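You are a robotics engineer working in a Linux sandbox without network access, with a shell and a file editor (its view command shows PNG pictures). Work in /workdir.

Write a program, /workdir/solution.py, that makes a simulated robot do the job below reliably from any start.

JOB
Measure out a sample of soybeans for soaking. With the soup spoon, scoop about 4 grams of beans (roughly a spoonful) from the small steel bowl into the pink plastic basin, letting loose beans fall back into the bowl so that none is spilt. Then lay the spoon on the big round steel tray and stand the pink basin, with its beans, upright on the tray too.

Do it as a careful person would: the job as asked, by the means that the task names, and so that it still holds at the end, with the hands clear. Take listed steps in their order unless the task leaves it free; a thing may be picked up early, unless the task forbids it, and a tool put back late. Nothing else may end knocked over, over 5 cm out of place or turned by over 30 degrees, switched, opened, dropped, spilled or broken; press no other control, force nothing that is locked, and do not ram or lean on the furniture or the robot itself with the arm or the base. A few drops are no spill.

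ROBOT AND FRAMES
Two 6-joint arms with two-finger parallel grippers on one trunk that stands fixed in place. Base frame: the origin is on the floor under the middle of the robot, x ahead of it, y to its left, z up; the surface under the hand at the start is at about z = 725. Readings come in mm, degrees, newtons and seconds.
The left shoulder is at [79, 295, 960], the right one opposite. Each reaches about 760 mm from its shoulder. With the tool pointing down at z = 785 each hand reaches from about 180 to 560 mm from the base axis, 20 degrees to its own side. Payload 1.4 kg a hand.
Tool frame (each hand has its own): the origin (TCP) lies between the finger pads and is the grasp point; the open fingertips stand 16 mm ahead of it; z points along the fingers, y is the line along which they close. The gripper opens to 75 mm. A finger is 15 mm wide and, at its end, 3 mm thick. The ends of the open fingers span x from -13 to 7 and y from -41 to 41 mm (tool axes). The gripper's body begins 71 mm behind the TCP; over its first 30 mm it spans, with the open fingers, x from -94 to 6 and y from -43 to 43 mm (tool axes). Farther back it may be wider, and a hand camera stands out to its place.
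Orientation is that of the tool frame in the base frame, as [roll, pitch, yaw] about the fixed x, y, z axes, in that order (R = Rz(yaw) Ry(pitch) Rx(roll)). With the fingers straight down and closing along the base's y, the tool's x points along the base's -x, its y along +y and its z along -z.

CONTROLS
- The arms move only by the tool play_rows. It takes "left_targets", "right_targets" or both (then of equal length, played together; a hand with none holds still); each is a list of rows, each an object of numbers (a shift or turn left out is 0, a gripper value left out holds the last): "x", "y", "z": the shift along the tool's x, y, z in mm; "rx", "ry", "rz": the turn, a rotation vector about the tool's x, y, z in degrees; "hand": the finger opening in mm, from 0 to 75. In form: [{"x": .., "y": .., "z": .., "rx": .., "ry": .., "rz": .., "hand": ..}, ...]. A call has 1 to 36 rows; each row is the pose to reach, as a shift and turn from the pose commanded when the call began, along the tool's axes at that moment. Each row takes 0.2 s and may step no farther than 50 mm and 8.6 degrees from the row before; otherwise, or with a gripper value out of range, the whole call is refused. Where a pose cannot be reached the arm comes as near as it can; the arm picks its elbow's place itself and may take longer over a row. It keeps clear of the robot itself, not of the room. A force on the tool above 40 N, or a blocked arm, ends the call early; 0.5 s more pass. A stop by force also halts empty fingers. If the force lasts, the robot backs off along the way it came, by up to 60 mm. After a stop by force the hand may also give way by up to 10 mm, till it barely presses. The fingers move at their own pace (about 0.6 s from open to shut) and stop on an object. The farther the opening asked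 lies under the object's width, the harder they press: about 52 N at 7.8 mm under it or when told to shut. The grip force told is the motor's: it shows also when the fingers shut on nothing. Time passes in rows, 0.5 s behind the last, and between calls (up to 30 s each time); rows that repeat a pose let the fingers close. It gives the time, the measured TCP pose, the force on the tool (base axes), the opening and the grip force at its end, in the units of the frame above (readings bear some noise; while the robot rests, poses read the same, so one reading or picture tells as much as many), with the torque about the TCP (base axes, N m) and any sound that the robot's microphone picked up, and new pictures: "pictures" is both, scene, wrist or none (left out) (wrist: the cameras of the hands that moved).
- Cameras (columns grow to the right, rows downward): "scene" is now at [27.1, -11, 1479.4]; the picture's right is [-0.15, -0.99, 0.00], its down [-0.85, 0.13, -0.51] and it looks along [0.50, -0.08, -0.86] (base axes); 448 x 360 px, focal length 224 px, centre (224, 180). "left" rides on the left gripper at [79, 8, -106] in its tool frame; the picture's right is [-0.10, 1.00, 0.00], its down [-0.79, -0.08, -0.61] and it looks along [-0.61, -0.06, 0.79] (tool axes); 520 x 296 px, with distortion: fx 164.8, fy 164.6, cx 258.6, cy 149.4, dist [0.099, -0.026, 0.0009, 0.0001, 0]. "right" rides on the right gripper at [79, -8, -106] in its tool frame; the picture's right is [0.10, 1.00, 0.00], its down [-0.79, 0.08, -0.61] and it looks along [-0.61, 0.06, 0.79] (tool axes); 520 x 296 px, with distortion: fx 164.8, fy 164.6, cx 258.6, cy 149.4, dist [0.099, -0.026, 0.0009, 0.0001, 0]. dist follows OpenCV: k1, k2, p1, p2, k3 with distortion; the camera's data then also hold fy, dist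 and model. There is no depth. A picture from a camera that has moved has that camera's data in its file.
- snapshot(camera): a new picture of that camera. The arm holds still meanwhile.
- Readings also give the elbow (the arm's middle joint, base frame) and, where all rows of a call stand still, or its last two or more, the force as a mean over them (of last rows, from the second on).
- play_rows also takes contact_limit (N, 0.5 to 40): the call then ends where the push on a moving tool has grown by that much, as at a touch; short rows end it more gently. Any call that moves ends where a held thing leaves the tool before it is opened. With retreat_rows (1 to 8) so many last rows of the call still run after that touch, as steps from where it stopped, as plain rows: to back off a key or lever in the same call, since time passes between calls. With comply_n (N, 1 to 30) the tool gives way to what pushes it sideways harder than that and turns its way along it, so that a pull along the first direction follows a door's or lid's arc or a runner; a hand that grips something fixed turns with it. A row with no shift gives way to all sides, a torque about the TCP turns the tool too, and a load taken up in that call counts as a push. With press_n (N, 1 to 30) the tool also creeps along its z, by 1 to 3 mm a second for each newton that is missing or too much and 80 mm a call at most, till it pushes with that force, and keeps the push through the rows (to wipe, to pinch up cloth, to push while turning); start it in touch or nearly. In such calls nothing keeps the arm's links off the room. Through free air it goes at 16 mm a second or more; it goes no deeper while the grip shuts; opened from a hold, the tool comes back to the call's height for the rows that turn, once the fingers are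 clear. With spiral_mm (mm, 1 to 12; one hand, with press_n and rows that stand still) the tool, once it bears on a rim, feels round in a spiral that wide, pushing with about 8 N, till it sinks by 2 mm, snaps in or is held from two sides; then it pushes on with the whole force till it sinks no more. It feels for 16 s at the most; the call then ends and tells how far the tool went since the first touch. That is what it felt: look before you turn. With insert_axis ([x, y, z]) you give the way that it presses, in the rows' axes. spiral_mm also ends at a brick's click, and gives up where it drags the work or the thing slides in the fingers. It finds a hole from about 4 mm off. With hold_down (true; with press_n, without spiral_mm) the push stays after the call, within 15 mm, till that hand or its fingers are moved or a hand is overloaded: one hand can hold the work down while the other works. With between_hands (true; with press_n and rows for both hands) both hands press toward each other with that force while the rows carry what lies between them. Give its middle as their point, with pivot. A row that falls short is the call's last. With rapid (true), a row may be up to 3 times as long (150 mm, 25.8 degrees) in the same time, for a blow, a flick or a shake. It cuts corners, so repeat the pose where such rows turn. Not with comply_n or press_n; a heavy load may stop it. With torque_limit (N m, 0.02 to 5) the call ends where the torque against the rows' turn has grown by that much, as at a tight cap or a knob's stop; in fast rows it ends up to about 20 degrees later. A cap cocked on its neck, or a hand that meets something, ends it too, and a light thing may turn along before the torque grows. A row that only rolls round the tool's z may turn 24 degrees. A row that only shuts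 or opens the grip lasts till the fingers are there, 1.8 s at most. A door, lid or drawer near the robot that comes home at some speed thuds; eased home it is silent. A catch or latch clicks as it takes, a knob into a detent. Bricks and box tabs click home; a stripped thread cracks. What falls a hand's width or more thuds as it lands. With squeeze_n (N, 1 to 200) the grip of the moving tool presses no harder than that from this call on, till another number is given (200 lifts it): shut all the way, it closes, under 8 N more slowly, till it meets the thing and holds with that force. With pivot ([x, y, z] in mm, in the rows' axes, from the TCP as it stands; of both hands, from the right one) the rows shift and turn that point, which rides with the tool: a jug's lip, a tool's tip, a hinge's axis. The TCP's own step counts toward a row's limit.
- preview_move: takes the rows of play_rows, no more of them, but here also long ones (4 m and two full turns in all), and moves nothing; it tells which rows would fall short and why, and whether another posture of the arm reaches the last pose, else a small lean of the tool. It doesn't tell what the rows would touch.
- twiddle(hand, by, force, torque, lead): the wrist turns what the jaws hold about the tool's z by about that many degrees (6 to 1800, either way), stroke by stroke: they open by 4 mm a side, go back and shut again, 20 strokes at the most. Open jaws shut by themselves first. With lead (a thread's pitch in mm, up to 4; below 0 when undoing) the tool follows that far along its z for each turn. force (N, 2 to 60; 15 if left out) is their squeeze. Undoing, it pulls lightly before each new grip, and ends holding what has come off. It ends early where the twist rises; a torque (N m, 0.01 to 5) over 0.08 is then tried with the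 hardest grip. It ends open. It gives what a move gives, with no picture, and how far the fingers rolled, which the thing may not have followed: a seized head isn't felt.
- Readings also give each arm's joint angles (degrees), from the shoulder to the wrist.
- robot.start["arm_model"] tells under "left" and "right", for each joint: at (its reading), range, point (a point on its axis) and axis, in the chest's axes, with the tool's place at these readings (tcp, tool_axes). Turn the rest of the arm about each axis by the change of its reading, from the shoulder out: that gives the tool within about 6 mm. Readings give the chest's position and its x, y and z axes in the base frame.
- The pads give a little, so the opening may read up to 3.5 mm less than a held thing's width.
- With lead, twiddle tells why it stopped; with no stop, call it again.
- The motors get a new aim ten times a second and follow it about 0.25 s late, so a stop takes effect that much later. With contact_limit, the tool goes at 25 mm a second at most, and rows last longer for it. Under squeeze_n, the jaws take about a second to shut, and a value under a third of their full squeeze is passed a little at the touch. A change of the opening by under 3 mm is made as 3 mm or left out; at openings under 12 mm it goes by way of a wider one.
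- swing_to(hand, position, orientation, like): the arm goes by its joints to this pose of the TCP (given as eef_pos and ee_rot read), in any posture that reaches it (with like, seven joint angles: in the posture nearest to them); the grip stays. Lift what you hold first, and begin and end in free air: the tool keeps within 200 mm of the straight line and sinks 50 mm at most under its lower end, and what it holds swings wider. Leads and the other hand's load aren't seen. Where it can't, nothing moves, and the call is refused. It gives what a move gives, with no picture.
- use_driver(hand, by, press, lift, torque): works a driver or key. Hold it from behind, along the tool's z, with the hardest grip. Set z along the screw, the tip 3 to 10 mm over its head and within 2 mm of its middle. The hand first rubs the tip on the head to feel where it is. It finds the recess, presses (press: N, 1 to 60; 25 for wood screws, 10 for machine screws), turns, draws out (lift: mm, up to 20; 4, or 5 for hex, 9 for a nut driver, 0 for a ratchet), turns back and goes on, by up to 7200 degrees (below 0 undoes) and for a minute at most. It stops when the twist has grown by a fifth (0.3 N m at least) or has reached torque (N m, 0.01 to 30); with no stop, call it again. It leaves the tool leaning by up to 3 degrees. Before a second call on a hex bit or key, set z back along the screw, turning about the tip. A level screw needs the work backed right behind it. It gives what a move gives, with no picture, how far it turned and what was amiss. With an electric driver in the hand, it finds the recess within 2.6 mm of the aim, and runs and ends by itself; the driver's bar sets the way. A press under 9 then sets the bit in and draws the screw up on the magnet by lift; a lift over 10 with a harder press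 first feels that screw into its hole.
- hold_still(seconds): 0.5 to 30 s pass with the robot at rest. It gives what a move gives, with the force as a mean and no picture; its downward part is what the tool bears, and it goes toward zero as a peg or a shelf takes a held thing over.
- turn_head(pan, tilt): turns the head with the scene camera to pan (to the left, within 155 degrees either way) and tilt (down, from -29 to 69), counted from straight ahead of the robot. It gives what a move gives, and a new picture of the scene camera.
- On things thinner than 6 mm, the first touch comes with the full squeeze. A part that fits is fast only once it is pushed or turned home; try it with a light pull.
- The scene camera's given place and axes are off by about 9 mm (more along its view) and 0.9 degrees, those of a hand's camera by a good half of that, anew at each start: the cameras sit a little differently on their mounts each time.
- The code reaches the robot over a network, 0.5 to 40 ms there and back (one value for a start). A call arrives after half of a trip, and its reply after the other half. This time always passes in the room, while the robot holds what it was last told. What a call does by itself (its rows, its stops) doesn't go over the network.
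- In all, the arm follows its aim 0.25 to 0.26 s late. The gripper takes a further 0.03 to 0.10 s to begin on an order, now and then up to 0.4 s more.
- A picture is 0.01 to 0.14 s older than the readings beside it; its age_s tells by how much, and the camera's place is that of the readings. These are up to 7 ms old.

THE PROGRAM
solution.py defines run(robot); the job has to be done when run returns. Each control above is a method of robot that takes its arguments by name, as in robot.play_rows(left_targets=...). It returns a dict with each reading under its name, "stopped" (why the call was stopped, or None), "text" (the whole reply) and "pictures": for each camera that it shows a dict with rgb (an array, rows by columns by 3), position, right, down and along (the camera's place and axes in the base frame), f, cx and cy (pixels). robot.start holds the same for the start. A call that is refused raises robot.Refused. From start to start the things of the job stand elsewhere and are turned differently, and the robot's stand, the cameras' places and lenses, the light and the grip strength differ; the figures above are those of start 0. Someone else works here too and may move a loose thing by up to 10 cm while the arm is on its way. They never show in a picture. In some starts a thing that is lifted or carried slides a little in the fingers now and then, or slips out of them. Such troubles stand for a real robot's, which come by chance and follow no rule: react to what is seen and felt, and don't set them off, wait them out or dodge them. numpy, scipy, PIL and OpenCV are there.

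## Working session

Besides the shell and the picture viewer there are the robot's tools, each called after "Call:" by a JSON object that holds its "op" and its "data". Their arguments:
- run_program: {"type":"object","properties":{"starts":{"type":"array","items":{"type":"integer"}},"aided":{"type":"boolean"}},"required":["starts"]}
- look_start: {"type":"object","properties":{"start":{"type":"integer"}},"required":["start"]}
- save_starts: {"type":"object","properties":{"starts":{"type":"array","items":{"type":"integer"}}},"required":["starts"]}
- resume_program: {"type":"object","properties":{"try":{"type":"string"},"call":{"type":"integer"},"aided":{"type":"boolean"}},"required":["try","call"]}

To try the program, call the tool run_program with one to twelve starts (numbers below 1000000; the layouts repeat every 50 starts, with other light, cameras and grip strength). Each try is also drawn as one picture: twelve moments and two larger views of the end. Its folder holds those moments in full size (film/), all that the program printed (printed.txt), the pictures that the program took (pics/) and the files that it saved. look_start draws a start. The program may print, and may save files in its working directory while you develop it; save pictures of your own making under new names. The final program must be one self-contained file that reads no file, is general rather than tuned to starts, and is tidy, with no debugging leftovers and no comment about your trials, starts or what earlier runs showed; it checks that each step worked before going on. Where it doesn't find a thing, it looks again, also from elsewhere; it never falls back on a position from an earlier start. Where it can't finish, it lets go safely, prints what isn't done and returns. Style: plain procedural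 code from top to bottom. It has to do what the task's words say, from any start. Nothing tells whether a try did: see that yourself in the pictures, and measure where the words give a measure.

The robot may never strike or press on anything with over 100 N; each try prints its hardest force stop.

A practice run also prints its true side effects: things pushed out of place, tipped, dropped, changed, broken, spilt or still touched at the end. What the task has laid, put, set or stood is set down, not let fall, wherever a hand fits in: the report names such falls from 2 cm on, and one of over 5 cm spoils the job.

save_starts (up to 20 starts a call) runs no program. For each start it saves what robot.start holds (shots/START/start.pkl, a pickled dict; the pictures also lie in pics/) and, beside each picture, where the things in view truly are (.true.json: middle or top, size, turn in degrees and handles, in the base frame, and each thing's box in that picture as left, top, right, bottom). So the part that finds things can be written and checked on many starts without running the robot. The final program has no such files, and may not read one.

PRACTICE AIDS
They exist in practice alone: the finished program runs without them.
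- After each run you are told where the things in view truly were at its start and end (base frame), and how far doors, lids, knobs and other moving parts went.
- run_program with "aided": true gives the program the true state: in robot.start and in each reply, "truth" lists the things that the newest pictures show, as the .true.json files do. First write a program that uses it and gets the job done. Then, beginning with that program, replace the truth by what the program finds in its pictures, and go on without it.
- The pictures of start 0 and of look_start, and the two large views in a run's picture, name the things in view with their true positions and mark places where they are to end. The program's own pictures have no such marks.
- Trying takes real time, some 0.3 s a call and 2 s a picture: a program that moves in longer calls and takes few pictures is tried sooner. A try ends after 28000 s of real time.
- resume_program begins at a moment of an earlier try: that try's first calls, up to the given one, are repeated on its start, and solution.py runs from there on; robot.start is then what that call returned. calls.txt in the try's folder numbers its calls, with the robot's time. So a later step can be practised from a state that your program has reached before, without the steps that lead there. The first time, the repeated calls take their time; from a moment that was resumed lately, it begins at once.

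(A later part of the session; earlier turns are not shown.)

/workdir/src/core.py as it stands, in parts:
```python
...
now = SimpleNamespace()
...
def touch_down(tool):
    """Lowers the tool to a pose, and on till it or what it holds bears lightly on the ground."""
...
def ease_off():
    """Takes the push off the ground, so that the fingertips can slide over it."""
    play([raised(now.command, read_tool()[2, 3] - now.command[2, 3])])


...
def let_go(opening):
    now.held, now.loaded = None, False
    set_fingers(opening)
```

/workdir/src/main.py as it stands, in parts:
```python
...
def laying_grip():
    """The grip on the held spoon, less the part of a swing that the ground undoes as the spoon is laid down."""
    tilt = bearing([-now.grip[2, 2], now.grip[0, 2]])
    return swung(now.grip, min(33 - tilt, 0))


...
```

```bash
cd /workdir; cat src/core.py
```

```text
"""Spoons about 4 g of soybeans from the bowl into the basin, then puts the spoon and the basin on the tray.

The left arm does the work. The head's camera finds the things, the hand's camera places them exactly and counts
the beans, and whatever is taken up or set down is lowered till the arm feels the ground.
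"""
from functools import lru_cache
from itertools import product
from types import SimpleNamespace

import cv2
import numpy as np
from scipy import ndimage
from scipy.spatial.transform import Rotation

# Lengths are in mm and angles in degrees. A pose is a 4 x 4 matrix.
TABLE = 725.0
TRAY_FLOOR = TABLE + 4

# The round things: the rim's height and the radii of its clear edges, the outer one first.
HEIGHT = {"bowl": 60.0, "basin": 51.0, "tray": 19.0}
RADII = {"bowl": (68.0, 60.0), "basin": (77.0,), "tray": (171.0,)}
BASIN_FLOOR, BASIN_SLOPE = 49.0, 22.0

# The spoon's frame lies under its middle, x toward the dish and z up.
TIP = np.array([67.5, 0.0, 13.0])
DISH = np.array([41.5, 0.0, 0.0])

# A bean's mass in grams and the area that it covers.
BEAN_MASS, BEAN_AREA = 0.54, 56.0
BEANS_WANTED = 4 / BEAN_MASS

# The left arm: its shoulder, its joints' ranges less a margin and their lag by friction, and in the tool's frame
# its wrist, its camera and the end of its shut fingers.
SHOULDER = np.array([60.0, 300.0, 960.0])
LOWEST = np.array([-145, -85, 28, -86, 10, -116.0])
HIGHEST = np.array([170, 115, 172, 86, 170, 116.0])
LAG = np.array([0.2, 0.65, 0.5, 0.3, 0.25, 0.25])
WRIST = np.array([-44.0, 0.0, -166.5])
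CAMERA = np.array([79.0, 8.0, -106.0])
FINGERTIP = np.array([-2.0, 0.0, 16.0])

# What is known about the robot and the things; begin() sets it up.
now = SimpleNamespace()


class Failed(Exception):
    """The job cannot go on."""


class Interrupted(Exception):
    """A step has to begin again: the arm met something, lost what it held or does not see what it expected."""


# ---------------------------------------------------------------- geometry

def rx(angle):
    c, s = np.cos(np.radians(angle)), np.sin(np.radians(angle))
    return np.array([[1, 0, 0], [0, c, -s], [0, s, c]])


def ry(angle):
    c, s = np.cos(np.radians(angle)), np.sin(np.radians(angle))
    return np.array([[c, 0, s], [0, 1, 0], [-s, 0, c]])


def rz(angle):
    c, s = np.cos(np.radians(angle)), np.sin(np.radians(angle))
    return np.array([[c, -s, 0], [s, c, 0], [0, 0, 1]])


def pose(position, rotation):
    result = np.eye(4)
    result[:3, :3], result[:3, 3] = rotation, position
    return result


def upright(position, heading, z=TABLE):
    return pose([position[0], position[1], z], rz(heading))


def shifted(place, shift):
    return pose(place[:3, 3] + shift, place[:3, :3])


def raised(place, height):
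    return shifted(place, [0, 0, height])


def along_fingers(tool, distance):
    return tool @ pose([0, 0, distance], np.eye(3))


def apply(place, points):
    return np.asarray(points) @ place[:3, :3].T + place[:3, 3]


def toward(heading):
    return rz(heading)[:, 0]


def bearing(vector):
    return np.degrees(np.arctan2(vector[1], vector[0]))


def outward(point):
    """The heading from the left shoulder to a point."""
    return bearing(point - SHOULDER)


def flat_distance(a, b):
    return np.hypot(a[..., 0] - b[..., 0], a[..., 1] - b[..., 1])


def turn_between(a, b):
    return np.degrees(np.arccos(np.clip((np.sum(a[:3, :3] * b[:3, :3]) - 1) / 2, -1, 1)))


def downward(heading, tilt=0.0, lean=0.0):
    """Fingers down with the camera's side toward heading, tilted that way and leant sideways."""
    return rz(heading) @ rx(lean) @ ry(-tilt) @ np.diag([1.0, -1.0, -1.0])


def between(a, b, step, turn):
    """Poses along the straight way from a to b, without a."""
    vector = Rotation.from_matrix(a[:3, :3].T @ b[:3, :3]).as_rotvec()
    count = int(np.ceil(max(np.linalg.norm(b[:3, 3] - a[:3, 3]) / step, turn_between(a, b) / turn, 1)))
    return [pose(a[:3, 3] + (b[:3, 3] - a[:3, 3]) * part,
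                 a[:3, :3] @ Rotation.from_rotvec(vector * part).as_matrix())
            for part in np.arange(1, count + 1) / count]


def ring(radius, z, count=24, stretch=1.0, phase=0.0):
    """Points of a level circle, or of an ellipse stretched along x."""
    angles = np.arange(count) * 2 * np.pi / count + phase
    return np.c_[stretch * radius * np.cos(angles), radius * np.sin(angles), np.full(count, z)]


def dish_ring(grow=0.0, count=24, phase=0.0):
    """The rim of the spoon's dish, in the spoon's frame."""
    return ring(19.8 + grow, 13, count, (26 + grow) / (19.8 + grow), phase) + DISH


def hinge_of(grip):
    """The point of the held thing that lies between the fingers."""
    return np.array([grip[0, 3], 0, 12]) if now.held == "spoon" else grip[:3, 3]


def swung(grip, pitch, roll=0):
    """The grip after the held thing has swung between the fingers; with a positive pitch the spoon's dish sinks."""
    hinge, turn = hinge_of(grip), ry(-pitch) @ rx(roll)
    return pose(hinge - turn @ hinge, turn) @ grip


def skin(name):
    """Points on the outside of a thing, in its own frame."""
    if name == "spoon":
        return np.concatenate([dish_ring(0, 8), [DISH, (0, 0, 10), (-35, 0, 10), (-67.5, 0, 10)]])
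    return np.concatenate([ring(RADII[name][0], HEIGHT[name]), ring(RADII[name][0] - 25, 0)])


# ---------------------------------------------------------------- the left arm

def tool_at(joints):
    swing, shoulder, elbow, wrist, side, roll = joints
    point = ([20, 0, 0] + 264 * ry(shoulder)[:, 2] + 252.2 * ry(shoulder + elbow - 13.77)[:, 2]
             + 74 * ry(shoulder + elbow + wrist)[:, 2])
    rotation = rz(-swing) @ ry(shoulder + elbow + wrist) @ rx(90 - side) @ rz(-roll)
    return pose(SHOULDER + rz(-swing) @ point - rotation @ WRIST, rotation)


def joints_for(tool):
    """The joint angles that put the tool there, or None."""
    centre = apply(tool, WRIST) - SHOULDER
    swing = -bearing(centre)
    axes, centre = rz(swing) @ tool[:3, :3], rz(swing) @ centre
    pitch = np.degrees(np.arctan2(axes[0, 2], axes[2, 2])) % 360
    out, _, up = centre - [20, 0, 0] - 74 * ry(pitch)[:, 2]
    cosine = (out ** 2 + up ** 2 - 264 ** 2 - 252.2 ** 2) / (2 * 264 * 252.2)
    if abs(cosine) > 1:
        return None
    shoulder = bearing([up, out]) - bearing([264 + 252.2 * cosine, 252.2 * np.sqrt(1 - cosine ** 2)])
    elbow = np.degrees(np.arccos(cosine)) + 13.77
    joints = np.array([swing, shoulder, elbow, pitch - shoulder - elbow,
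                       np.degrees(np.arccos(np.clip(-axes[1, 2], -1, 1))), bearing(ry(pitch)[:, 0] @ axes)])
    return joints if (joints > LOWEST).all() and (joints < HIGHEST).all() else None


def reachable(tools):
    """Whether the arm can take these poses with its wrist clear of the table."""
    return all(apply(tool, WRIST)[2] > TABLE + 110 and joints_for(tool) is not None for tool in tools)


@lru_cache(maxsize=None)
def hand_points(opening):
    """Points on the skin of the fingers, the gripper, the wrist and the camera, in the tool's frame."""
    points = []
    for z, back, thick in ((16, -10, 3), (0, -26, 8), (-18, -48, 15), (-35, -72, 24), (-52, -96, 32), (-85, -96, 32)):
        for x in np.linspace(back, 6, 2 + int(-back / 25)):
            points += [(x, side * (opening / 2 + out), z) for side in (-1, 1) for out in (0, thick)]
    for angle in range(0, 360, 45):
        points += [[-44, 0, z] + 45 * toward(angle) for z in (-120, -170, -215)]
        points += [[90, 8, -120] + 22 * turn @ toward(angle) for turn in (np.eye(3), rx(90))]
    return np.array(points + [(20, 8, -120), (50, 8, -120)], float)


def clearance(points, ignore=()):
    """How near the points come to the round things, the table and the robot's base plate."""
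    points = np.reshape(points, (-1, 3))
    gaps = [np.maximum(points[:, 0] - 166, points[:, 2] - 850)]
    if "table" not in ignore:
        gaps.append(points[:, 2] - TABLE)
    for name, centre in now.places.items():
        if name not in ignore and name != now.held:
            out = flat_distance(points, centre) - RADII[name][0]
            out = np.abs(out + 10) - 10 if name == "tray" else out
            up = points[:, 2] - TABLE - HEIGHT[name]
            gaps.append(np.where((out > 0) & (up > 0), np.hypot(out, up), np.maximum(out, up)))
    return np.min(gaps)


def room(tools, opening, ignore=()):
    """The hand's least clearance at these poses; very negative where one is out of reach."""
    if not reachable(tools):
        return -1000.0
    return clearance([apply(tool, hand_points(opening)) for tool in tools], ignore)


# ---------------------------------------------------------------- moving

def read_tool():
    reading = now.reading
    return pose(reading["left_eef_pos"], Rotation.from_euler("xyz", reading["left_ee_rot"], degrees=True).as_matrix())


def read_joints():
    return np.delete(now.reading["left_joint angles"], 2)


def read_opening():
    return round(now.reading["left_grip_width"])


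def swing_arm(hand, tool):
    now.reading = now.robot.swing_to(
        hand=hand, position=tool[:3, 3].tolist(), like=list(now.reading[f"{hand}_joint angles"]),
        orientation=Rotation.from_matrix(tool[:3, :3]).as_euler("xyz", degrees=True).tolist())


def play(commands, opening=None):
    """Sends poses as rows, which count from the arm's last command.

    After a stop that command is the pose where the arm stands. After a row that falls short it is given afresh.
    """
    for first in range(0, len(commands), 36):
        rows = []
        for command in commands[first:first + 36]:
            change = np.linalg.inv(now.command) @ command
            numbers = [*change[:3, 3], *Rotation.from_matrix(change[:3, :3]).as_rotvec(degrees=True)]
            rows.append(dict(zip(("x", "y", "z", "rx", "ry", "rz"), map(float, numbers))))
            if opening is not None:
                rows[-1]["hand"] = float(opening)
        now.reading = now.robot.play_rows(left_targets=rows)
        now.command = command
        if now.reading["stopped"]:
            now.command = now.aim = read_tool()
            raise Interrupted(now.reading["stopped"])
        if "out of reach" in now.reading["text"]:
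            now.command = now.aim = tool_at(np.clip(read_joints(), LOWEST + 1, HIGHEST - 1))
            swing_arm("left", now.command)
            return


def follow(way, opening=None):
    """Runs through a list of joint angles, leading each joint by its lag."""
    commands, last, lead = [], read_joints(), np.zeros(6)
    for joints in way:
        lead = np.where(np.abs(joints - last) > 0.05, np.sign(joints - last) * LAG, lead)
        commands += between(commands[-1] if commands else now.command, tool_at(joints + lead), 48, 8.4)
        last = joints
    goal = now.aim = tool_at(way[-1])
    play(commands, opening)
    if np.linalg.norm(now.aim[:3, 3] - goal[:3, 3]) > 20 or turn_between(now.aim, goal) > 10:
        raise Interrupted("the arm falls short of a pose")
    dbg("   want", now.aim[:3, 3], "off", read_tool()[:3, 3] - now.aim[:3, 3])


def joint_way(stops, step=38.0, turn=7.0):
    """Evenly spaced joint angles through a list of postures, without the first."""
    way = []
    for start, goal in zip(stops, stops[1:]):
        tools = [tool_at(joints) for joints in np.linspace(start, goal, 9)]
        count = 8 * max(max(np.linalg.norm(a[:3, 3] - b[:3, 3]) / step, turn_between(a, b) / turn)
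                        for a, b in zip(tools, tools[1:]))
        way += list(np.linspace(start, goal, int(count) + 2)[1:])
    return way


def glide(tools, step=20.0, turn=4.0):
    """Moves the tool in straight lines through the given poses."""
    way = [joints_for(tool) for a, b in zip([now.aim] + tools, tools) for tool in between(a, b, step, turn)]
    if way[-1] is None:
        raise Interrupted("a pose is out of reach")
    follow([joints for joints in way if joints is not None])


def move_by(shift, step=20.0):
    """Moves the tool straight by a shift, as far as the arm reaches."""
    tools = [shifted(now.aim, part) for part in np.linspace(np.zeros(3), shift, 6)[1:]]
    tools = [tool for tool in tools if reachable([tool])]
    if tools:
        glide(tools[-1:], step)


def rise(height):
    move_by([0, 0, height])


def travel(goal, opening=None):
    """Moves the tool to a pose through free air, in an arc as high as the things on the way ask for."""
    start, end = read_joints(), joints_for(goal)
    if end is None:
        raise Interrupted("a pose is out of reach")
    points = hand_points(max(read_opening(), opening or 0))
    if now.held:
        points = np.concatenate([points, apply(np.linalg.inv(now.grip), skin(now.held))])
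    ends = [apply(tool_at(joints), points) for joints in (start, end)]
    spare = [clearance(skin_at_end) - 4 for skin_at_end in ends]
    options = []
    for lift in (0, 5, 10, 16, 24, 34):
        up = np.array([0, -lift, 0, 0, 0, 0])
        way = joint_way([start, start + up, end + up, end] if lift else [start, end])
        worst = 0
        for joints in way:
            here = apply(tool_at(joints), points)
            away = [np.linalg.norm(here - skin_at_end, axis=1).mean() for skin_at_end in ends]
            worst = min(worst, clearance(here) - min(35, *(gap + 0.2 * far for gap, far in zip(spare, away))))
        options.append((worst, way))
        if worst == 0:
            break
    follow(max(options, key=lambda option: option[0])[1], opening)


def touch_down(tool):
    """Lowers the tool to a pose, and on till it or what it holds bears lightly on the ground."""
    glide([raised(tool, 20)], step=10)
    trailing = np.clip(read_tool()[2, 3] - now.aim[2, 3], 0, 4)
    for depth in range(-6, 44, 7):
        glide([raised(tool, -depth)], step=4)
        held_up = read_tool()[2, 3] - now.aim[2, 3] - trailing
        if held_up > 11:
            rise(held_up - 6)
        if held_up > 4:
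            return
    raise Interrupted("the hand finds no ground")


def ease_off():
    """Takes the push off the ground, so that the fingertips can slide over it."""
    play([raised(now.command, read_tool()[2, 3] - now.command[2, 3])])


def set_fingers(opening):
    play([now.command] * 3, opening)
    return now.reading["left_grip_width"]


def let_go(opening):
    now.held, now.loaded = None, False
    set_fingers(opening)
```

```bash
cd /workdir; sed -n 1,400p src/main.py
```

```text
# ---------------------------------------------------------------- finding the things

def parking_pose():
    return pose([250, 480, 960], downward(215, 10))


def park():
    """Takes both arms out of the head camera's way."""
    swing_arm("right", pose([230, -450, 1000], downward(150)))
    swing_arm("left", parking_pose())
    now.command = now.aim = parking_pose()


def viewing_pose(point, *rotations):
    """A tool pose from which the hand's camera sees the ground about a point, or None.

    It has one of the given rotations if the arm can do that, else the one with the steepest view.
    """
    point = np.array([point[0], point[1], TABLE + 10])
    others = [downward(outward(point) + turn, tilt, lean) for turn in range(70, 291, 20)
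              for tilt in (30, 15, 0, -20, -40) for lean in (0, -15, 15, -30, 30)]
    for rotation in list(rotations) + sorted(others, key=lambda rotation: (rotation @ ([10, 0, 135] - CAMERA))[2]):
        for distance in (135, 165):
            tool = pose(point - rotation @ [10, 0, distance], rotation)
            if room([tool], 34) > 25:
                return tool
    return None


def search_views(near=None):
    """One picture of the table after another: from the head, turned this way and that, then from the hand.

    The hand begins with the ground around the point near.
    """
    tag("survey")
    for head in (None, (15, 58), (-15, 66), (0, 60)):
        travel(parking_pose())
        if head:
            now.robot.turn_head(pan=head[0], tilt=head[1])
        yield look("scene")
    spots = [] if near is None else [near, *(near + ring(80, 0, 5))]
    spots += [now.places["tray"]] if "tray" in now.places else []
    spots += [SHOULDER + distance * toward(heading) for heading in (-50, -20, 10) for distance in (500, 330)]
    for spot in spots:
        tool = viewing_pose(spot)
        if tool is not None:
            travel(tool)
            yield inspect(list(now.places))[0]


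def survey():
    """Finds the tray, the bowl and the basin. A place known from nearer by stands unless the thing has moved."""
    missing = ["tray", "bowl", "basin"]
    for view in search_views():
        for name in list(missing):
            centre = find_round(view, name)
            if centre is not None:
                missing.remove(name)
                if name not in now.places or flat_distance(centre, now.places[name]) > 55:
                    now.places[name] = centre
        if not missing:
            return
    raise Failed("cannot find the " + " and the ".join(missing))


def approach(name, go, within=35):
    """Calls go(), which takes the hand to a round thing, till the thing is seen where it was expected."""
    for _ in range(4):
        expected = now.places[name]
        go()
        tag("at " + name)
        view, found = inspect([name])
        if name not in found:
            raise Interrupted(f"the {name} is not seen")
        if np.linalg.norm(now.places[name] - expected) < within:
            return view
    raise Interrupted(f"the {name} does not stay in place")


# ---------------------------------------------------------------- the spoon

def handle_grip(along, side, tilt):
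    """The tool's pose on the spoon's handle, with the fingertips down on the ground."""
    rotation = downward(side, tilt)
    return pose([along, 0, -(hand_points(11) @ rotation.T)[:, 2].min()], rotation)


def grasp_room(spoon, grip):
    return room([raised(spoon @ grip, height) for height in (-10, 30, 80)], 34, ["table"])


def scooping_grip():
    return handle_grip(-25, 0, 30)


def choose_grip(spoon):
    """The scooping grip where there is room for it, else the grip with the most room."""
    if grasp_room(spoon, scooping_grip()) > 12:
        return scooping_grip()
    grips = [handle_grip(along, side, tilt)
             for tilt in (0, 10, -10, 20, -20) for along in (-10, -30) for side in (0, 180)]
    turned = [spoon @ upright([0, 0], turn, 0) for turn in (-4, 4)]
    return max(grips, key=lambda grip: min(30, *(grasp_room(place, grip) for place in turned)))


def sight_spoon(grip=None):
    """Looks for the lying spoon from above its supposed place and tells whether it is seen thereabouts.

    The hand is turned as it will be for the grip, since the arm's readings are off by another amount in each posture.
    """
    for _ in range(4):
        expected = now.spoon[:3, 3]
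        tool = viewing_pose(expected, (now.spoon @ (choose_grip(now.spoon) if grip is None else grip))[:3, :3])
        if tool is None:
            break
        tag("hover")
        travel(tool, opening=34)
        now.spoon = spoon_nearby(inspect()[0])
        if now.spoon is None:
            break
        if flat_distance(now.spoon[:3, 3], expected) < 40:
            return True
    now.spoon = None
    return False


def locate_spoon(grip=None):
    """Sees the lying spoon from above: at its last known place, or else wherever a search shows it."""
    if now.spoon is not None:
        now.last_known = now.spoon[:3, 3]
        if sight_spoon(grip):
            return
    for view in search_views(now.last_known):
        for near in [None] if now.last_known is None else [now.last_known, None]:
            now.spoon = find_spoon(view, near)
            if now.spoon is not None and sight_spoon(grip):
                return
    raise Failed("cannot find the spoon")


def on_open_table(spoon):
    """Whether a spoon at this pose lies before the arm and no nearer to the table's edge than the tray does."""
    points = apply(spoon, skin("spoon"))
    return points[:, 0].min() > now.places["tray"][0] - 150 and points[:, 1].max() < SHOULDER[1] + 150


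def plan_slide():
    """How to slide the lying spoon into the open with the shut fingertips, in its dish or else on its handle.

    Gives the least room on the way, the tool's pose in the spoon's frame and the shift.
    """
    points, parts = apply(now.spoon, skin("spoon")), np.linspace(0.2, 1, 5)
    least = min(clearance(points, ["table"]) - 2, 3)
    goals = []
    for shift in np.concatenate([ring(distance, 0) for distance in (60, 100, 140)]):
        goal = shifted(now.spoon, shift)
        if on_open_table(goal) and clearance([points + part * shift for part in parts], ["table"]) > least:
            goals.append((grasp_room(goal, choose_grip(goal)) - 5, shift))
    hands = []
    for turn, tilt, lean in product(range(60, 301, 15), (0, 20, -20, 40, -40), (0, 15, -15, 30, -30)):
        rotation = downward(outward(now.spoon[:3, 3]) + turn, tilt, lean)
        for point, enough in ((DISH, 25), ([-50, 0, 8], 15)):
            tool = pose(apply(now.spoon, point) - rotation @ FINGERTIP, rotation)
            way = [raised(tool, -8), raised(tool, 20), along_fingers(tool, -45), along_fingers(tool, -80)]
            # Tilted backward, the hand's camera sees the spoon at a flat angle and places it poorly.
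            awkward = 0.05 * (abs(tilt) + abs(lean)) + 0.25 * max(-tilt, 0)
            hands.append((min(room(way, 0, ["table"]), enough) - awkward, tool))
    best_room, best = -1000, (None, None)
    for hand_room, tool in sorted(hands, key=lambda hand: -hand[0])[:30]:
        for goal_room, shift in goals:
            if min(hand_room, goal_room) > best_room:
                way = [shifted(tool, part * shift) for part in parts] + [raised(shifted(tool, shift), 70)]
                # Fingers that point the way they go may stub on the ground.
                pushing = max(tool[:3, 2] @ toward(bearing(shift)), 0)
                least = min(hand_room, goal_room, room(way, 0, ["table"])) - 20 * pushing
                if least > best_room:
                    best_room, best = least, (np.linalg.inv(now.spoon) @ tool, shift)
    dbg("SLIDE", f"{best_room:.1f}", best[1], None if best[0] is None else apply(best[0], FINGERTIP))
    return best_room, *best


def slide_spoon(touch, shift):
    """Sets the shut fingertips on the lying spoon and slides it over the table.

    They aim a little behind it, so that they push it along where they miss it.
    """
    tag("slide")
    tool = now.spoon @ touch
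    travel(along_fingers(tool, -80), opening=0)
    spoon = spoon_nearby(inspect()[0])
    if spoon is not None:
        offset = apply(spoon @ touch, FINGERTIP) - apply(tool, FINGERTIP) - 6 * toward(bearing(shift))
        now.spoon, tool = spoon, shifted(tool, offset)
        if np.linalg.norm(offset) > 30 or not reachable([tool]):
            return
    glide([along_fingers(tool, -45)])
    touch_down(tool)
    rise(read_tool()[2, 3] - now.aim[2, 3] - 3)
    move_by(shift, step=10)
    now.spoon, now.misses = shifted(now.spoon, shift), 0
    rise(80)


def draw_out(spoon):
    """Draws the held spoon sideways from a pose where it lies under the rim of the bowl or the basin."""
    points = apply(spoon, skin("spoon"))
    for name in ("bowl", "basin"):
        centre = now.places[name]
        nearest = points[np.argmin(flat_distance(points, centre))]
        overlap = RADII[name][0] + 8 - flat_distance(nearest, centre)
        if overlap > 0:
            dbg("DRAW", name, overlap)
            move_by(overlap * toward(bearing(nearest - centre)) + [0, 0, 16], step=8)


def pick_spoon():
    """One try at picking the spoon up. It leaves the hand empty if the spoon lies otherwise than thought.

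    Where the spoon is hard to get at, the try only slides it to a better place.
    """
    locate_spoon()
    grip = choose_grip(now.spoon)
    if turn_between(now.spoon @ grip, now.aim) > 45 and not sight_spoon(grip):
        return
    dbg("GRIP", grip[:3, 3], bearing(grip[:3, 0]), grasp_room(now.spoon, grip))
    now.misses += 1
    if grasp_room(now.spoon, grip) < 10 or now.misses > 3:
        slide_room, touch, shift = plan_slide()
        if slide_room > np.clip(grasp_room(now.spoon, grip), -3, 5):
            slide_spoon(touch, shift)
            return
    if grasp_room(now.spoon, grip) < 0:
        raise Interrupted("there is no room to take the spoon")
    tag("near")
    travel(raised(now.spoon @ grip, 80))
    glide([raised(now.spoon @ grip, 24)])
    spoon = confirm_spoon(inspect()[0], 0.42 if now.misses == 1 else 0.35)
    if spoon is None or grasp_room(spoon, grip) < min(grasp_room(now.spoon, grip), 10) - 8:
        rise(70)
        return
    now.spoon = spoon
    tag("grasp")
    touch_down(spoon @ grip)
    ease_off()
    if not 7 < set_fingers(0) < 15:
        set_fingers(34)
        rise(90)
        return
    now.held, now.grip, now.spoon, now.misses = "spoon", grip, None, 0
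    draw_out(spoon)
    rise(90)
    tag("lifted")
    inspect()


def laying_grip():
    """The grip on the held spoon, less the part of a swing that the ground undoes as the spoon is laid down."""
    tilt = bearing([-now.grip[2, 2], now.grip[0, 2]])
    return swung(now.grip, min(33 - tilt, 0))


def put_spoon(spot):
    """Lays the spoon down at a pose and lets go."""
    tag("lay")
    travel(raised(spot @ laying_grip(), 80))
    touch_down(spot @ laying_grip())
    now.spoon = spot
    let_go(30)
    rise(80)


def turning_spot():
    """A free place among the things where the held spoon can be laid down and then taken with the scooping grip."""
    here = now.aim @ np.linalg.inv(now.grip)
    spots = [upright((x, y), heading) for x in range(240, 620, 25) for y in range(0, 440, 25)
             for heading in range(0, 360, 15)]
    spots.sort(key=lambda spot: flat_distance(spot[:3, 3], here[:3, 3]) + 0.3 * turn_between(spot, here))
    shape, laying, scooping = skin("spoon"), laying_grip(), scooping_grip()
    for margin in (30, 16):
        for spot in spots:
            if (on_open_table(spot) and clearance(apply(spot, shape), ["table"]) > margin
                    and grasp_room(spot, laying) > margin - 6
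                    and all(grasp_room(spot @ upright([0, 0], turn, 0), scooping) > margin for turn in (-12, 12))):
                return spot
    raise Interrupted("there is no free place to turn the spoon")


def take_spoon():
    """Gets the spoon into the scooping grip, laying it down and taking it anew where it cannot be taken so."""
    for _ in range(24):
        if not now.held:
            pick_spoon()
        elif turn_between(now.grip, scooping_grip()) < 18 and -52 < now.grip[0, 3] < -8:
            return
        else:
            put_spoon(turning_spot())
            dbg("SPOT", now.spoon[:3, 3], bearing(now.spoon[:3, 0]))
    raise Failed("the spoon cannot be taken for scooping")


# ---------------------------------------------------------------- the beans

def spoon_over(centre, turn, lean, ahead, height, pitch):
    """The tool's pose with the spoon's tip ahead of and above centre, its heading turned from straight outward."""
    heading = outward(centre) + turn
    rotation = rz(heading) @ rx(lean) @ ry(pitch)
    return pose(centre + [0, 0, height] + ahead * toward(heading) - rotation @ TIP, rotation) @ now.grip


def scooping_stroke(depth):
    """Tool poses from above the bowl through the beans at a depth and up again, leant as little as the reach allows."""
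    stroke = [(35, 85, 15), (-22, 56, 55), (-10, 38 - depth, 55), (16, 36 - depth, 46), (29, 40 - depth, 33),
              (31, 57 - depth, 25), (24, 66, 22)]
    centre = now.places["bowl"]
    for lean in range(0, -45, -5):
        for turn in range(64, 150, 3):
            if all(room([spoon_over(centre + shift * toward(outward(centre)), turn + spare, lean, *step)
                         for step in stroke], 11, ["bowl"]) > 10 for shift, spare in ((10, -3), (10, 3), (-10, -3))):
                dbg("STROKE", turn, lean, depth)
                return [spoon_over(centre, turn, lean, *step) for step in stroke]
    raise Interrupted("the bowl is out of reach")


def tipping_way(name):
    """The smoothest way from above the bowl or the basin to tip the spoon over its middle, as steeply as the arm can.

    Gives rows of pitch, turn, lean and the six joint angles.
    """
    routes, costs = [[]], np.zeros(1)
    for pitch in range(20, 121, 10):
        ahead = np.interp(pitch, (20, 55), (30, 0))
        height = HEIGHT[name] + np.interp(pitch, (20, 55, 90, 120), (32, -2, -2, 10))
        longer = []
        for turn in range(60, 181, 5):
            for lean in range(0, -45, -10):
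                tool = spoon_over(now.places[name], turn, lean, ahead, height, pitch)
                if room([tool], 11) > 9:
                    row = np.array([pitch, turn, lean, *joints_for(tool)])
                    steps = np.array([np.sum((route[-1] - row)[3:] ** 2) if route else 3 * lean ** 2
                                      for route in routes])
                    best = np.argmin(costs + steps)
                    if pitch == 20 or steps[best] < 40 ** 2:
                        longer.append((costs[best] + steps[best] + lean ** 2, routes[best] + [row]))
        if not longer:
            break
        costs, routes = np.array([cost for cost, _ in longer]), [route for _, route in longer]
    way = np.array(routes[np.argmin(costs)])
    dbg("WAY", name, way[:, :3].astype(int).tolist() if len(way) else None)
    if len(way) < 8:
        raise Interrupted(f"the spoon cannot be tipped over the {name}")
    return way


def carry_to(tool):
    """Moves the spoon gently, without tipping it."""
    glide([tool], step=16, turn=4)


def hold_over(name):
    """Takes the spoon to above the bowl or the basin and gives the number of beans in it."""
    view = approach(name, lambda: carry_to(tool_at(tipping_way(name)[0, 3:])))
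    dbg("LOAD", name, f"{beans_in_spoon(view):.1f}")
    return beans_in_spoon(view)


def tip(name):
    """Tips the spoon over the bowl or the basin below it, waits for the beans to fall and comes back above the rim."""
    stops = list(tipping_way(name)[:, 3:])
    tag("tip")
    follow(joint_way([read_joints()] + stops, 25, 5.5) + stops[-1:] * 2)
    now.loaded = False
    follow(joint_way(stops[::-1]))
    dbg("TIP", name)


def scoop(depth):
    """Takes a spoonful and leans it over the bowl, farther than on the way to the basin, so loose beans fall back."""
    carrying_lean = tipping_way("basin")[0, 2]
    approach("bowl", lambda: travel(scooping_stroke(depth)[0]), within=9)
    stroke = scooping_stroke(depth)
    pitch, turn, lean = tipping_way("bowl")[2, :3]
    tag("scoop")
    now.loaded = True
    glide(stroke[1:2])
    glide(stroke[2:], step=7, turn=3.5)
    for sideways in (min(lean, carrying_lean) - 10, lean):
        tool = spoon_over(now.places["bowl"], turn, sideways, 13, HEIGHT["bowl"] + 13, pitch)
        if room([tool], 11) > 5:
            glide([tool], step=12)
            return


def unload():
    """Tips loose beans in the held spoon back into the bowl."""
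    if now.loaded:
        now.loaded = False
        hold_over("bowl")
        tip("bowl")
```

```bash
cd /workdir; sed -n 400,780p src/main.py
```

```text
def counting_pose(side_first):
    """A tool pose beside the basin from which the hand's camera sees all its floor past the spoon."""
    centre = now.places["basin"]
    here = outward(centre)
    options = []
    for turn in range(50, 181, 5):
        for lean in (0, -10, -20):
            for side in (-1, 1):
                rotation = rz(here + turn) @ rx(lean) @ ry(20)
                spoon = pose(centre - rotation @ [45, 100 * side, -80], rotation)
                tool = spoon @ now.grip
                slant = flat_distance(apply(tool, CAMERA), centre)
                if slant < 150 and room([tool], 11) > 12 and clearance(apply(spoon, skin("spoon"))) > 12:
                    cost = turn_between(tool, now.aim) - lean + max(0, slant - 115) + 100 * (side != side_first)
                    options.append((cost, tool))
    if not options:
        raise Interrupted("the basin's floor cannot be seen")
    return min(options, key=lambda option: option[0])[1]


def count_beans():
    """Notes the number of beans in the basin and gives the number that are still in the spoon."""
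    for side in (-1, -1, 1):
        view = approach("basin", lambda: carry_to(counting_pose(side)))
        count = beans_in_basin(view)
        dbg("COUNT", count, f"{beans_in_spoon(view):.1f}")
        if count is not None:
            now.count = count
            return beans_in_spoon(view)
    raise Interrupted("the basin's floor is hidden")


def turn_spoon_over():
    """Stands the held spoon on its tip at a free place, a little past upright, and lets it lie over that way."""
    options = []
    for distance, heading, turn in product(range(250, 520, 25), range(-50, 15, 5), range(90, 181, 10)):
        point = upright(SHOULDER + distance * toward(heading), 0)[:3, 3]
        tool = spoon_over(point, turn, 0, 0, 0, 100)
        spoon = upright(point + TIP[0] * toward(heading + turn), heading + turn + 180)
        least = min(room([raised(tool, height) for height in (-20, 90)], 34, ["table"]),
                    clearance(apply(spoon, skin("spoon")), ["table"]), 50)
        if least > 20 and on_open_table(shifted(spoon, [-40, 40, 0])):
            options.append((least - 0.05 * flat_distance(spoon[:3, 3], now.places["bowl"]), tool, spoon))
    if not options:
        raise Failed("the spoon takes up no beans")
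    _, tool, spoon = max(options, key=lambda option: option[0])
    dbg("FLIP", _, tool[:3, 3], spoon[:3, 3], bearing(spoon[:3, 0]))
    tag("flip")
    travel(raised(tool, 70))
    touch_down(tool)
    now.spoon = spoon
    let_go(34)
    rise(90)


def measure_out():
    """Spoons beans into the basin till the count is right. A spoonful that would be too much goes back into the bowl.

    Beans cling to the spoon after a deep scoop, so it takes a few at a time and suits its depth to the last yield.
    A spoon that comes up empty even from the greatest depth has fallen upside down.
    """
    take_spoon()
    travel(counting_pose(-1))
    clinging, stuck, depth, in_vain = count_beans(), 0, 0.0, 0
    for attempt in range(24):
        missing = BEANS_WANTED - now.count
        under, over = (1, 1.1) if attempt < 17 else (2, 2.2)
        if missing < under:
            break
        take_spoon()
        scoop(depth)
        load = hold_over("bowl")
        taken = load - clinging
        depth = np.clip(depth + np.clip(min(missing, 3.5) - taken, -4, 3), -12, 15)
        in_vain = in_vain + 1 if depth == 15 and taken <= 0.6 else 0
        if in_vain == 3:
            turn_spoon_over()
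            raise Interrupted("the spoon was upside down")
        if taken <= 0.6:
            now.loaded, clinging = False, min(load, clinging)
            continue
        # Clinging beans may yet come off with the rest, unless they have stuck through two tippings.
        if load - (clinging + min(stuck, clinging)) / 2 < missing + over:
            hold_over("basin")
            tip("basin")
            stuck, clinging = clinging, count_beans()
        else:
            tip("bowl")
            stuck, clinging = clinging, hold_over("bowl")
    dbg("FINAL", now.count)


# ---------------------------------------------------------------- the tray

def basin_spots(spoon):
    """The best places on the tray for the basin beside a spoon at this pose, and the most room that it has there."""
    tray = now.places["tray"]
    spots = tray + np.concatenate([ring(radius, 0, 18) for radius in (0, 20, 40, 60, 75)])
    off_centre, fingers = flat_distance(spots, tray), spots - 75 * toward(outward(tray))
    gaps = [flat_distance(points[:, None], apply(spoon, skin("spoon"))).min(1) for points in (spots, fingers)]
    rooms = np.minimum.reduce([gaps[0] - BASIN_FLOOR - 10, gaps[1] - 15, 100 - off_centre,
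                               135 - flat_distance(fingers, tray), 680 - flat_distance(spots, SHOULDER)])
    best = [k for k in np.argsort(0.05 * off_centre - np.minimum(rooms, 35)) if rooms[k] >= min(rooms.max() - 4, 14)]
    return spots[best], rooms.max()


def spoon_spot():
    """A pose for the held spoon on the tray, with the most room for the hand, the spoon and the basin."""
    tray, grip, best, best_room = now.places["tray"], laying_grip(), None, -10
    for lean in (0, -10, -20):
        for centre in tray + np.concatenate([ring(radius, 0, 18) for radius in (50, 70, 90)]):
            for turn in range(60, 301, 12):
                spot = pose([*centre[:2], TRAY_FLOOR], rz(outward(centre) + turn) @ rx(lean))
                least = min(25 + 0.6 * lean, grasp_room(spot, grip) + 5)
                if least > best_room:
                    least = min(least, clearance(apply(spot, skin("spoon")), ["table"]), basin_spots(spot)[1])
                if least > best_room:
                    best, best_room = spot, least
    dbg("TRAYSPOT", None if best is None else np.r_[best[:3, 3] - tray, bearing(best[:3, 0])], best_room)
    if best is None:
        raise Interrupted("the tray is out of reach")
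    return best


def lay_spoon():
    """Lays the spoon on the tray, unless it is seen to lie there."""
    for _ in range(7):
        if now.held:
            approach("tray", lambda: travel(raised(spoon_spot() @ laying_grip(), 80)))
            put_spoon(spoon_spot())
        locate_spoon(scooping_grip())
        if flat_distance(apply(now.spoon, skin("spoon")), now.places["tray"]).max() < 165:
            return
        pick_spoon()
    raise Failed("the spoon does not stay on the tray")


def wall_grip(side, tilt):
    """The tool's pose astride the basin's wall where it crosses the basin's x axis."""
    height = HEIGHT["basin"] - 17
    return pose([BASIN_FLOOR - 3 + height * np.tan(np.radians(BASIN_SLOPE)), 0, height],
                downward(90 * side, tilt, side * BASIN_SLOPE))


def sag():
    """How much lower the loaded hand may be than it reads, judged by the height at which its camera saw the basin."""
    return max(now.places["basin"][2] - TABLE, 0) + 7


def basin_route(start, grip, height, margin):
    """Poses of the basin at a height from start to above a free place on the tray, around the bowl; or None."""
    first, near = outward(start[:3, 3]), flat_distance(start[:3, 3], SHOULDER)
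    others = ["table", "tray", "basin"]
    for goal in basin_spots(now.spoon)[0]:
        turn, farther = outward(goal) - first, flat_distance(goal, SHOULDER) - near
        end = upright(goal, bearing(start[:3, 0]) + turn) @ grip
        if room([raised(end, -4), along_fingers(end, -45), along_fingers(end, -85)], 34, others) < margin:
            continue
        for swerve in sorted(range(-260, 261, 20), key=abs):
            route = []
            for part in np.linspace(0, 1, 25):
                distance = near + part * farther + swerve * min(1, 5 * part, 5 - 5 * part)
                route.append(upright(SHOULDER + distance * toward(first + part * turn),
                                     bearing(start[:3, 0]) + part * turn, TABLE + height))
            if (clearance([apply(place, skin("basin")) for place in route[2:]], others) > margin + 10
                    and room([place @ grip for place in route], 20, others) > margin
                    and reachable([raised(place, sag()) @ grip for place in route])):
                return [raised(place, sag()) for place in route]
    return None


def plan_basin():
    """The basin's pose with its x axis toward the place to pinch, and the grip; if it can, with room all the way."""
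    centre = now.places["basin"]
    options = [(turn, side, tilt) for turn in range(-90, 91, 15) for side in (1, -1) for tilt in (0, 15, -15)]
    options.sort(key=lambda option: abs(option[0]) + 3 * abs(option[2]))
    for height, margin, count in ((47, 20, 14), (97, 20, 40), (97, 6, len(options)), (None, 6, len(options))):
        for turn, side, tilt in options[:count]:
            start, grip = upright(centre, outward(centre) + 180 + turn, centre[2]), wall_grip(side, tilt)
            tools = [along_fingers(start @ grip, distance) for distance in (8, -45, -80)]
            if room(tools, 44, ["table", "basin"]) > margin and (not height or basin_route(start, grip, height, 12)):
                dbg("PINCH", turn, side, tilt, margin, height)
                return start, grip
    raise Interrupted("there is no room to take the basin")


def pick_basin():
    """One try at lifting the basin by its wall. It leaves the hand empty if the basin is not where it was thought."""
    approach("basin", lambda: travel(along_fingers(np.matmul(*plan_basin()), -80), opening=44))
    start, grip = plan_basin()
    travel(along_fingers(start @ grip, -80))
    tag("near basin")
    glide([along_fingers(start @ grip, -46)])
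    stayed = "basin" in inspect()[1] and flat_distance(now.places["basin"], start[:3, 3]) < 35
    start[:3, 3] = now.places["basin"]
    way = [along_fingers(start @ grip, distance) for distance in (-66, 0)]
    glide([along_fingers(now.aim, -20)])
    if not stayed or room(way, 44, ["table", "basin"]) < 0:
        return
    tag("pinch")
    glide(way, step=10)
    set_fingers(0)
    now.held, now.grip = "basin", grip
    glide([raised(now.aim, 45)], step=8)
    tag("basin lifted")
    inspect()


def under_basin():
    """An upright pose at the level of the held basin's lowest point, and the tool's pose in it."""
    basin = now.aim @ np.linalg.inv(now.grip)
    place = upright(basin[:3, 3], bearing(basin[:3, 0]), apply(basin, skin("basin"))[:, 2].min())
    return place, np.linalg.inv(place) @ now.aim


def carry_basin():
    """Takes the held basin to above its place on the tray, looking on the way how it hangs in the fingers."""
    ways = ((47, 12), (47, 6), (97, 12), (97, 0))
    for _ in range(3):
        route = next(filter(None, (basin_route(*under_basin(), *way) for way in ways)), None)
        if route:
            break
        # With the fingers leant farther outward the hand reaches farther.
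        dbg("LEAN")
        axes = rz(outward(now.aim[:3, 3]))
        glide([pose(now.aim[:3, 3] + [0, 0, 3], axes @ ry(-6) @ axes.T @ now.aim[:3, :3])])
    else:
        put_basin(under_basin()[0][:3, 3])
        return
    dbg("ROUTE", [p[:3, 3].round().tolist() for p in route[::6]])
    on_tray = route[-1][:3, 3] - now.places["tray"]
    for part in np.array_split(route, 3):
        tag("carry")
        glide([place @ under_basin()[1] for place in part], step=22)
        inspect()
    put_basin(now.places["tray"] + on_tray)


def put_basin(centre):
    """Stands the held basin down at a place under the hand, level if the arm can, and draws the fingers out."""
    place, grip = under_basin()
    spot = upright(centre, bearing(place[:3, 0]), TRAY_FLOOR)
    if room([raised(spot @ now.grip, height) for height in (35, -10)], 20, ["table", "tray"]) > 4:
        grip = now.grip
    tag("stand")
    glide([raised(spot @ grip, sag() + 35)], step=10)
    touch_down(raised(spot @ grip, sag()))
    now.places["basin"] = spot[:3, 3]
    let_go(34)
    glide([along_fingers(now.aim, -50), along_fingers(now.aim, -85)], step=12)


def basin_on_tray():
    return now.held != "basin" and flat_distance(now.places["basin"], now.places["tray"]) < 105


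def stand_basin():
    """Carries the basin to the tray and stands it beside the spoon."""
    for _ in range(10):
        if basin_on_tray():
            return
        if now.held:
            carry_basin()
        else:
            pick_basin()
    raise Failed("the basin does not get onto the tray")


def recount():
    """Sees with the empty hand whether the basin still holds its beans; from so far the count may be off by one."""
    tool = viewing_pose(now.places["basin"])
    if tool is not None:
        tag("recount")
        travel(tool, opening=60)
        view, found = inspect(["basin"])
        count = beans_in_basin(view) if found else None
        dbg("RECOUNT", count, now.count)
        if count is not None and abs(count - now.count) > 1:
            now.count = count


def check_tray():
    """Sees that the spoon and the filled basin are on the tray, puts back what is not and takes the hand away."""
    for _ in range(3):
        if now.held != "basin":
            lay_spoon()
        stand_basin()
        recount()
        survey()
        if basin_on_tray():
            return
    raise Failed("the basin does not stay on the tray")


# ---------------------------------------------------------------- the job

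def begin(robot):
    now.robot, now.reading = robot, robot.start
    now.command = now.aim = read_tool()  # the tool's pose as commanded and as wanted
    now.camera_error = np.zeros(3)  # how far the hand's camera sits off its given place, in the tool's frame
    now.places = {}  # the middle of each round thing's foot
    now.spoon = None  # the spoon's pose where it lies
    now.last_known = None  # the point where the spoon last lay or left the hand
    now.misses = 0  # the number of tries at picking it up where it lies
    now.held = now.grip = None  # the name of what is held and the tool's pose in that thing's frame
    now.loaded = False  # whether there are loose beans in the spoon
    now.count = 0  # the number of beans in the basin


def recover(reason):
    """Gets the hand clear after an interruption, finds out what it still holds and looks for the rest."""
    dbg("RECOVER", reason)
    tag("recover")
    if now.held == "spoon":
        now.last_known = now.aim[:3, 3]
    if not now.held or "left the tool" in reason or (now.held == "spoon" and read_opening() < 7):
        let_go(34)
    if now.held == "basin" and find_grip(look("left")) is None:
        let_go(34)
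    if now.held == "spoon" and "not seen in the fingers" in reason:
        now.grip = swung(scooping_grip(), 45)
    if now.held != "basin":
        rise(max(TABLE + 130 - now.aim[2, 3], 30))
        unload()
        if not (now.held and "in the fingers" in reason):
            survey()


def give_up():
    """Sets down what the hand holds and takes the hand away."""
    for attempt in range(3):
        try:
            if now.held and attempt == 2:
                touch_down(raised(now.aim, TABLE + 45 - now.aim[2, 3]))
                let_go(34)
            elif now.held == "spoon":
                unload()
                put_spoon(turning_spot())
            elif now.held == "basin":
                put_basin(under_basin()[0][:3, 3])
            rise(60)
            return
        except (Interrupted, now.robot.Refused) as reason:
            print(f"While letting go: {reason}.")
    let_go(34)


def run(robot):
    begin(robot)
    steps = [("finding the things", survey), ("measuring out the beans", measure_out),
             ("laying the spoon on the tray", lay_spoon), ("standing the basin on the tray", stand_basin),
             ("checking the tray", check_tray)]
    trouble, interruptions = None, 0
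    try:
        calibrate(robot.start["pictures"]["left"])
        park()
        while steps:
            try:
                if trouble:
                    recover(trouble)
                    trouble = None
                steps[0][1]()
                steps.pop(0)
            except (Interrupted, robot.Refused) as reason:
                trouble, interruptions = str(reason), interruptions + 1
                if interruptions > 20:
                    raise Failed(trouble)
    except (Failed, robot.Refused) as reason:
        give_up()
        print(f"Not done: {', '.join(what for what, _ in steps)} ({reason}).")
        return
    verdict = "Done" if abs(now.count - BEANS_WANTED) < 2.1 else "Not done, the amount is off"
    print(f"{verdict}: the basin holds about {now.count * BEAN_MASS:.1f} g and stands on the tray with the spoon.")
```

```bash
cd /workdir; python3 - <<'E'
s=open('src/main.py').read()
old="""    touch_down(spot @ laying_grip())
    now.spoon = spot
    let_go(30)
"""
new="""    touch_down(spot @ laying_grip())
    ease_off()
    now.spoon = spot
    let_go(30)
"""
assert old in s
open('src/main.py','w').write(s.replace(old,new))
E
sh dev/build.sh; cat dev/build.sh; cat src/devtail.py; cat dev/sum.sh; sed -n 1,60p runs/059_start825/dbg.txt | cut -c1-170
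```

```text
cd /workdir; cat src/core.py src/vision.py src/main.py $1 src/devtail.py > solution.py


import pickle, builtins
np.set_printoptions(precision=1, suppress=True, linewidth=170)
_LOG = []; _DBG = open("dbg.txt", "w"); _TAG = [""]
def dbg(*a): builtins.print(*a, file=_DBG, flush=True)
def tag(t): _TAG[0] = t
class _Proxy:
    def __init__(s, r): s.r = r; s.start = r.start; s.Refused = r.Refused; _LOG.append(("start", None, r.start)); s.truth = {t["name"]: t for t in r.start.get("truth", [])}
    def __getattr__(s, name):
        def call(**k):
            r = getattr(s.r, name)(**k); _LOG.append((_TAG[0], dict(getattr(now, "places", {})), r))
            s.truth.update({t["name"]: t for t in r.get("truth", [])})
            dbg(f"[{len(_LOG)-1}] {name} {_TAG[0]} t={r.get('time_s')} p={r.get('left_eef_pos')} F={r.get('left_wrist_force')} w={r.get('left_grip_width')}" + (f" STOP {r['stopped']}" if r.get("stopped") else ""))
            if r.get("stopped") or "short" in r.get("text", "") or "sound" in r.get("text", "") or "heard" in r.get("text", ""): dbg("   TEXT", [l for l in r["text"].split("\n") if not l.startswith(("left_", "right_", "chest", "head", "time_s", "left joints"))])
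            return r
        return call
_run = run
def run(robot):
    try: _run(_Proxy(robot))
    except Exception:
        import traceback; dbg(traceback.format_exc()); raise
    finally: pickle.dump(_LOG, open("log.pkl", "wb"))
for d in "$@"; do echo "== $d $(tail -1 $d/printed.txt | cut -c1-70)"; awk '/^STROKE/{s=1; dep=$4} /^LOAD bowl/{printf "b%s ", $3} /^LOAD basin/{printf "B%s ", $3} /^TIP bowl/{printf "dump "} /^COUNT/{printf "[%.1f+%s] ", $2, $3} /^FINAL/{printf "FINAL %.1f ", $2} /^RECOVER/{printf "<%s> ", substr($0,9,60)} /^RECOUNT/{printf "re=%.1f ", $2} /^SPOT/{printf "relay "} /^GRIP/{printf "g "} /^PINCH/{printf "p "} /play_rows scoop/{if(s){printf "|%.0f| ",dep;s=0}} END{print ""}' $d/dbg.txt | cut -c1-2500; done
CALIB [-3.4  0.4 13.8] 0.86
[1] swing_to  t=1.8 p=[342.5, 199.5, 932.6] F=[0.6, 0.0, 0.5] w=75.0
[2] swing_to  t=3.2 p=[250.4, 480.7, 959.7] F=[0.0, -1.1, -1.1] w=75.0
[3] play_rows survey t=3.9 p=[249.7, 481.2, 959.8] F=[-3.1, -3.1, -1.9] w=75.0
   want [250. 480. 960.] off [-0.3  1.2 -0.2]
[4] snapshot survey t=None p=None F=None w=None
   round tray [ 359.4 -182.3  725. ] 0.75 0.75 1.00
   round bowl [422.2  43.7 725. ] 0.74 0.76 1.00
   round basin [410.1 230.4 725. ] 0.96 0.89 1.00
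[5] play_rows survey t=5.1 p=[250.6, 479.7, 959.9] F=[1.2, 0.6, -0.7] w=75.0
   want [250. 480. 960.] off [ 0.6 -0.3 -0.1]
[6] snapshot survey t=None p=None F=None w=None
   spoon [245.2 228.6 725.   68.9] 0.68
[7] play_rows hover t=8.4 p=[263.1, 280.0, 859.3] F=[3.3, 3.7, -1.5] w=34.0
   want [265.2 280.5 858.4] off [-2.1 -0.5  0.9]
[8] snapshot hover t=None p=None F=None w=None
   round basin [408.6 248.8 712.1] 0.56 0.84 0.70
   spoon [240.2 235.8 726.1  73.3] 0.57
GRIP [-10.    0.   18.5] 180.0 27.85110420452409
[9] play_rows near t=10.7 p=[236.0, 228.7, 825.5] F=[2.6, 2.7, 0.0] w=34.0
   want [237.3 226.3 823.5] off [-1.3  2.4  2. ]
[10] play_rows near t=11.8 p=[233.4, 226.7, 767.7] F=[-0.1, 1.2, 3.1] w=34.0
   want [237.3 226.3 767.5] off [-3.9  0.4  0.2]
[11] snapshot near t=None p=None F=None w=None
   round basin [407.3 251.4 712.8] 0.51 0.80 0.74
   confirm [240.8 234.3 727.9  72. ] 0.55 0.58
[12] play_rows grasp t=13.6 p=[238.6, 224.6, 763.4] F=[-2.5, 0.4, 1.7] w=34.0
   want [237.8 224.8 763.5] off [ 0.8 -0.2 -0.1]
[13] play_rows grasp t=14.9 p=[231.1, 224.8, 748.2] F=[-1.4, -0.8, 3.1] w=34.0
   want [237.8 224.8 749.5] off [-6.7  0.  -1.3]
[14] play_rows grasp t=15.9 p=[240.1, 225.0, 741.8] F=[-1.8, 0.9, 3.0] w=34.0
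   want [237.8 224.8 742.5] off [ 2.3  0.2 -0.7]
[15] play_rows grasp t=16.8 p=[240.3, 224.9, 741.1] F=[-0.1, 3.1, 14.6] w=34.1
   want [237.8 224.8 735.5] off [2.5 0.1 5.6]
[16] play_rows grasp t=17.5 p=[239.2, 224.8, 741.7] F=[4.0, 2.7, 0.4] w=34.0
[17] play_rows grasp t=18.8 p=[237.2, 224.8, 741.5] F=[2.4, 0.7, 1.2] w=11.0
[18] play_rows grasp t=20.3 p=[240.1, 224.8, 827.3] F=[2.6, 2.3, -3.3] w=11.0
   want [237.8 224.8 825.5] off [2.3 0.  1.8]
[19] snapshot lifted t=None p=None F=None w=None
   round basin [407.2 251.1 711.4] 0.53 0.84 0.67
[20] play_rows lay t=23.8 p=[247.9, 268.7, 850.5] F=[1.1, 0.7, 0.9] w=11.0
   TEXT ["left hand out of reach, approached as far as the arm can: row 12 (row 12: the arm would meet the robot's body; short by 6.0 mm and 6.0 degrees)"]
[21] swing_to lay t=24.5 p=[248.0, 268.8, 850.6] F=[-0.2, 0.4, 0.3] w=11.0
RECOVER the arm falls short of a pose
[22] play_rows recover t=25.4 p=[249.5, 268.8, 880.3] F=[-0.3, 0.4, -2.4] w=11.0
   want [247.9 268.6 880.5] off [ 1.6  0.2 -0.2]
[23] play_rows survey t=27.3 p=[249.4, 480.0, 959.5] F=[-1.6, -2.9, -2.6] w=11.0
   want [250. 480. 960.] off [-0.6  0.  -0.5]
[24] snapshot survey t=None p=None F=None w=None
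   round tray [ 359.6 -182.2  725. ] 0.76 0.75 1.00
   round bowl [422.4  43.7 725. ] 0.74 0.76 1.00
   round basin [410.1 230.6 725. ] 0.96 0.89 1.00
[25] play_rows lay t=33.1 p=[293.3, 358.0, 823.1] F=[4.7, -2.4, -1.5] w=11.0
   want [295.  358.7 823.5] off [-1.7 -0.7 -0.4]
[26] play_rows lay t=34.8 p=[291.2, 359.4, 761.9] F=[0.2, -1.4, 2.5] w=11.0
   want [295.  358.7 763.5] off [-3.8  0.7 -1.6]
[27] play_rows lay t=36.1 p=[291.0, 358.6, 747.5] F=[-0.8, 0.4, 3.4] w=11.0
   want [295.  358.7 749.5] off [-4.  -0.1 -2. ]
[28] play_rows lay t=37.1 p=[297.5, 360.3, 743.0] F=[-1.6, 0.2, 6.1] w=11.0
   want [295.  358.7 742.5] off [2.5 1.6 0.5]
```

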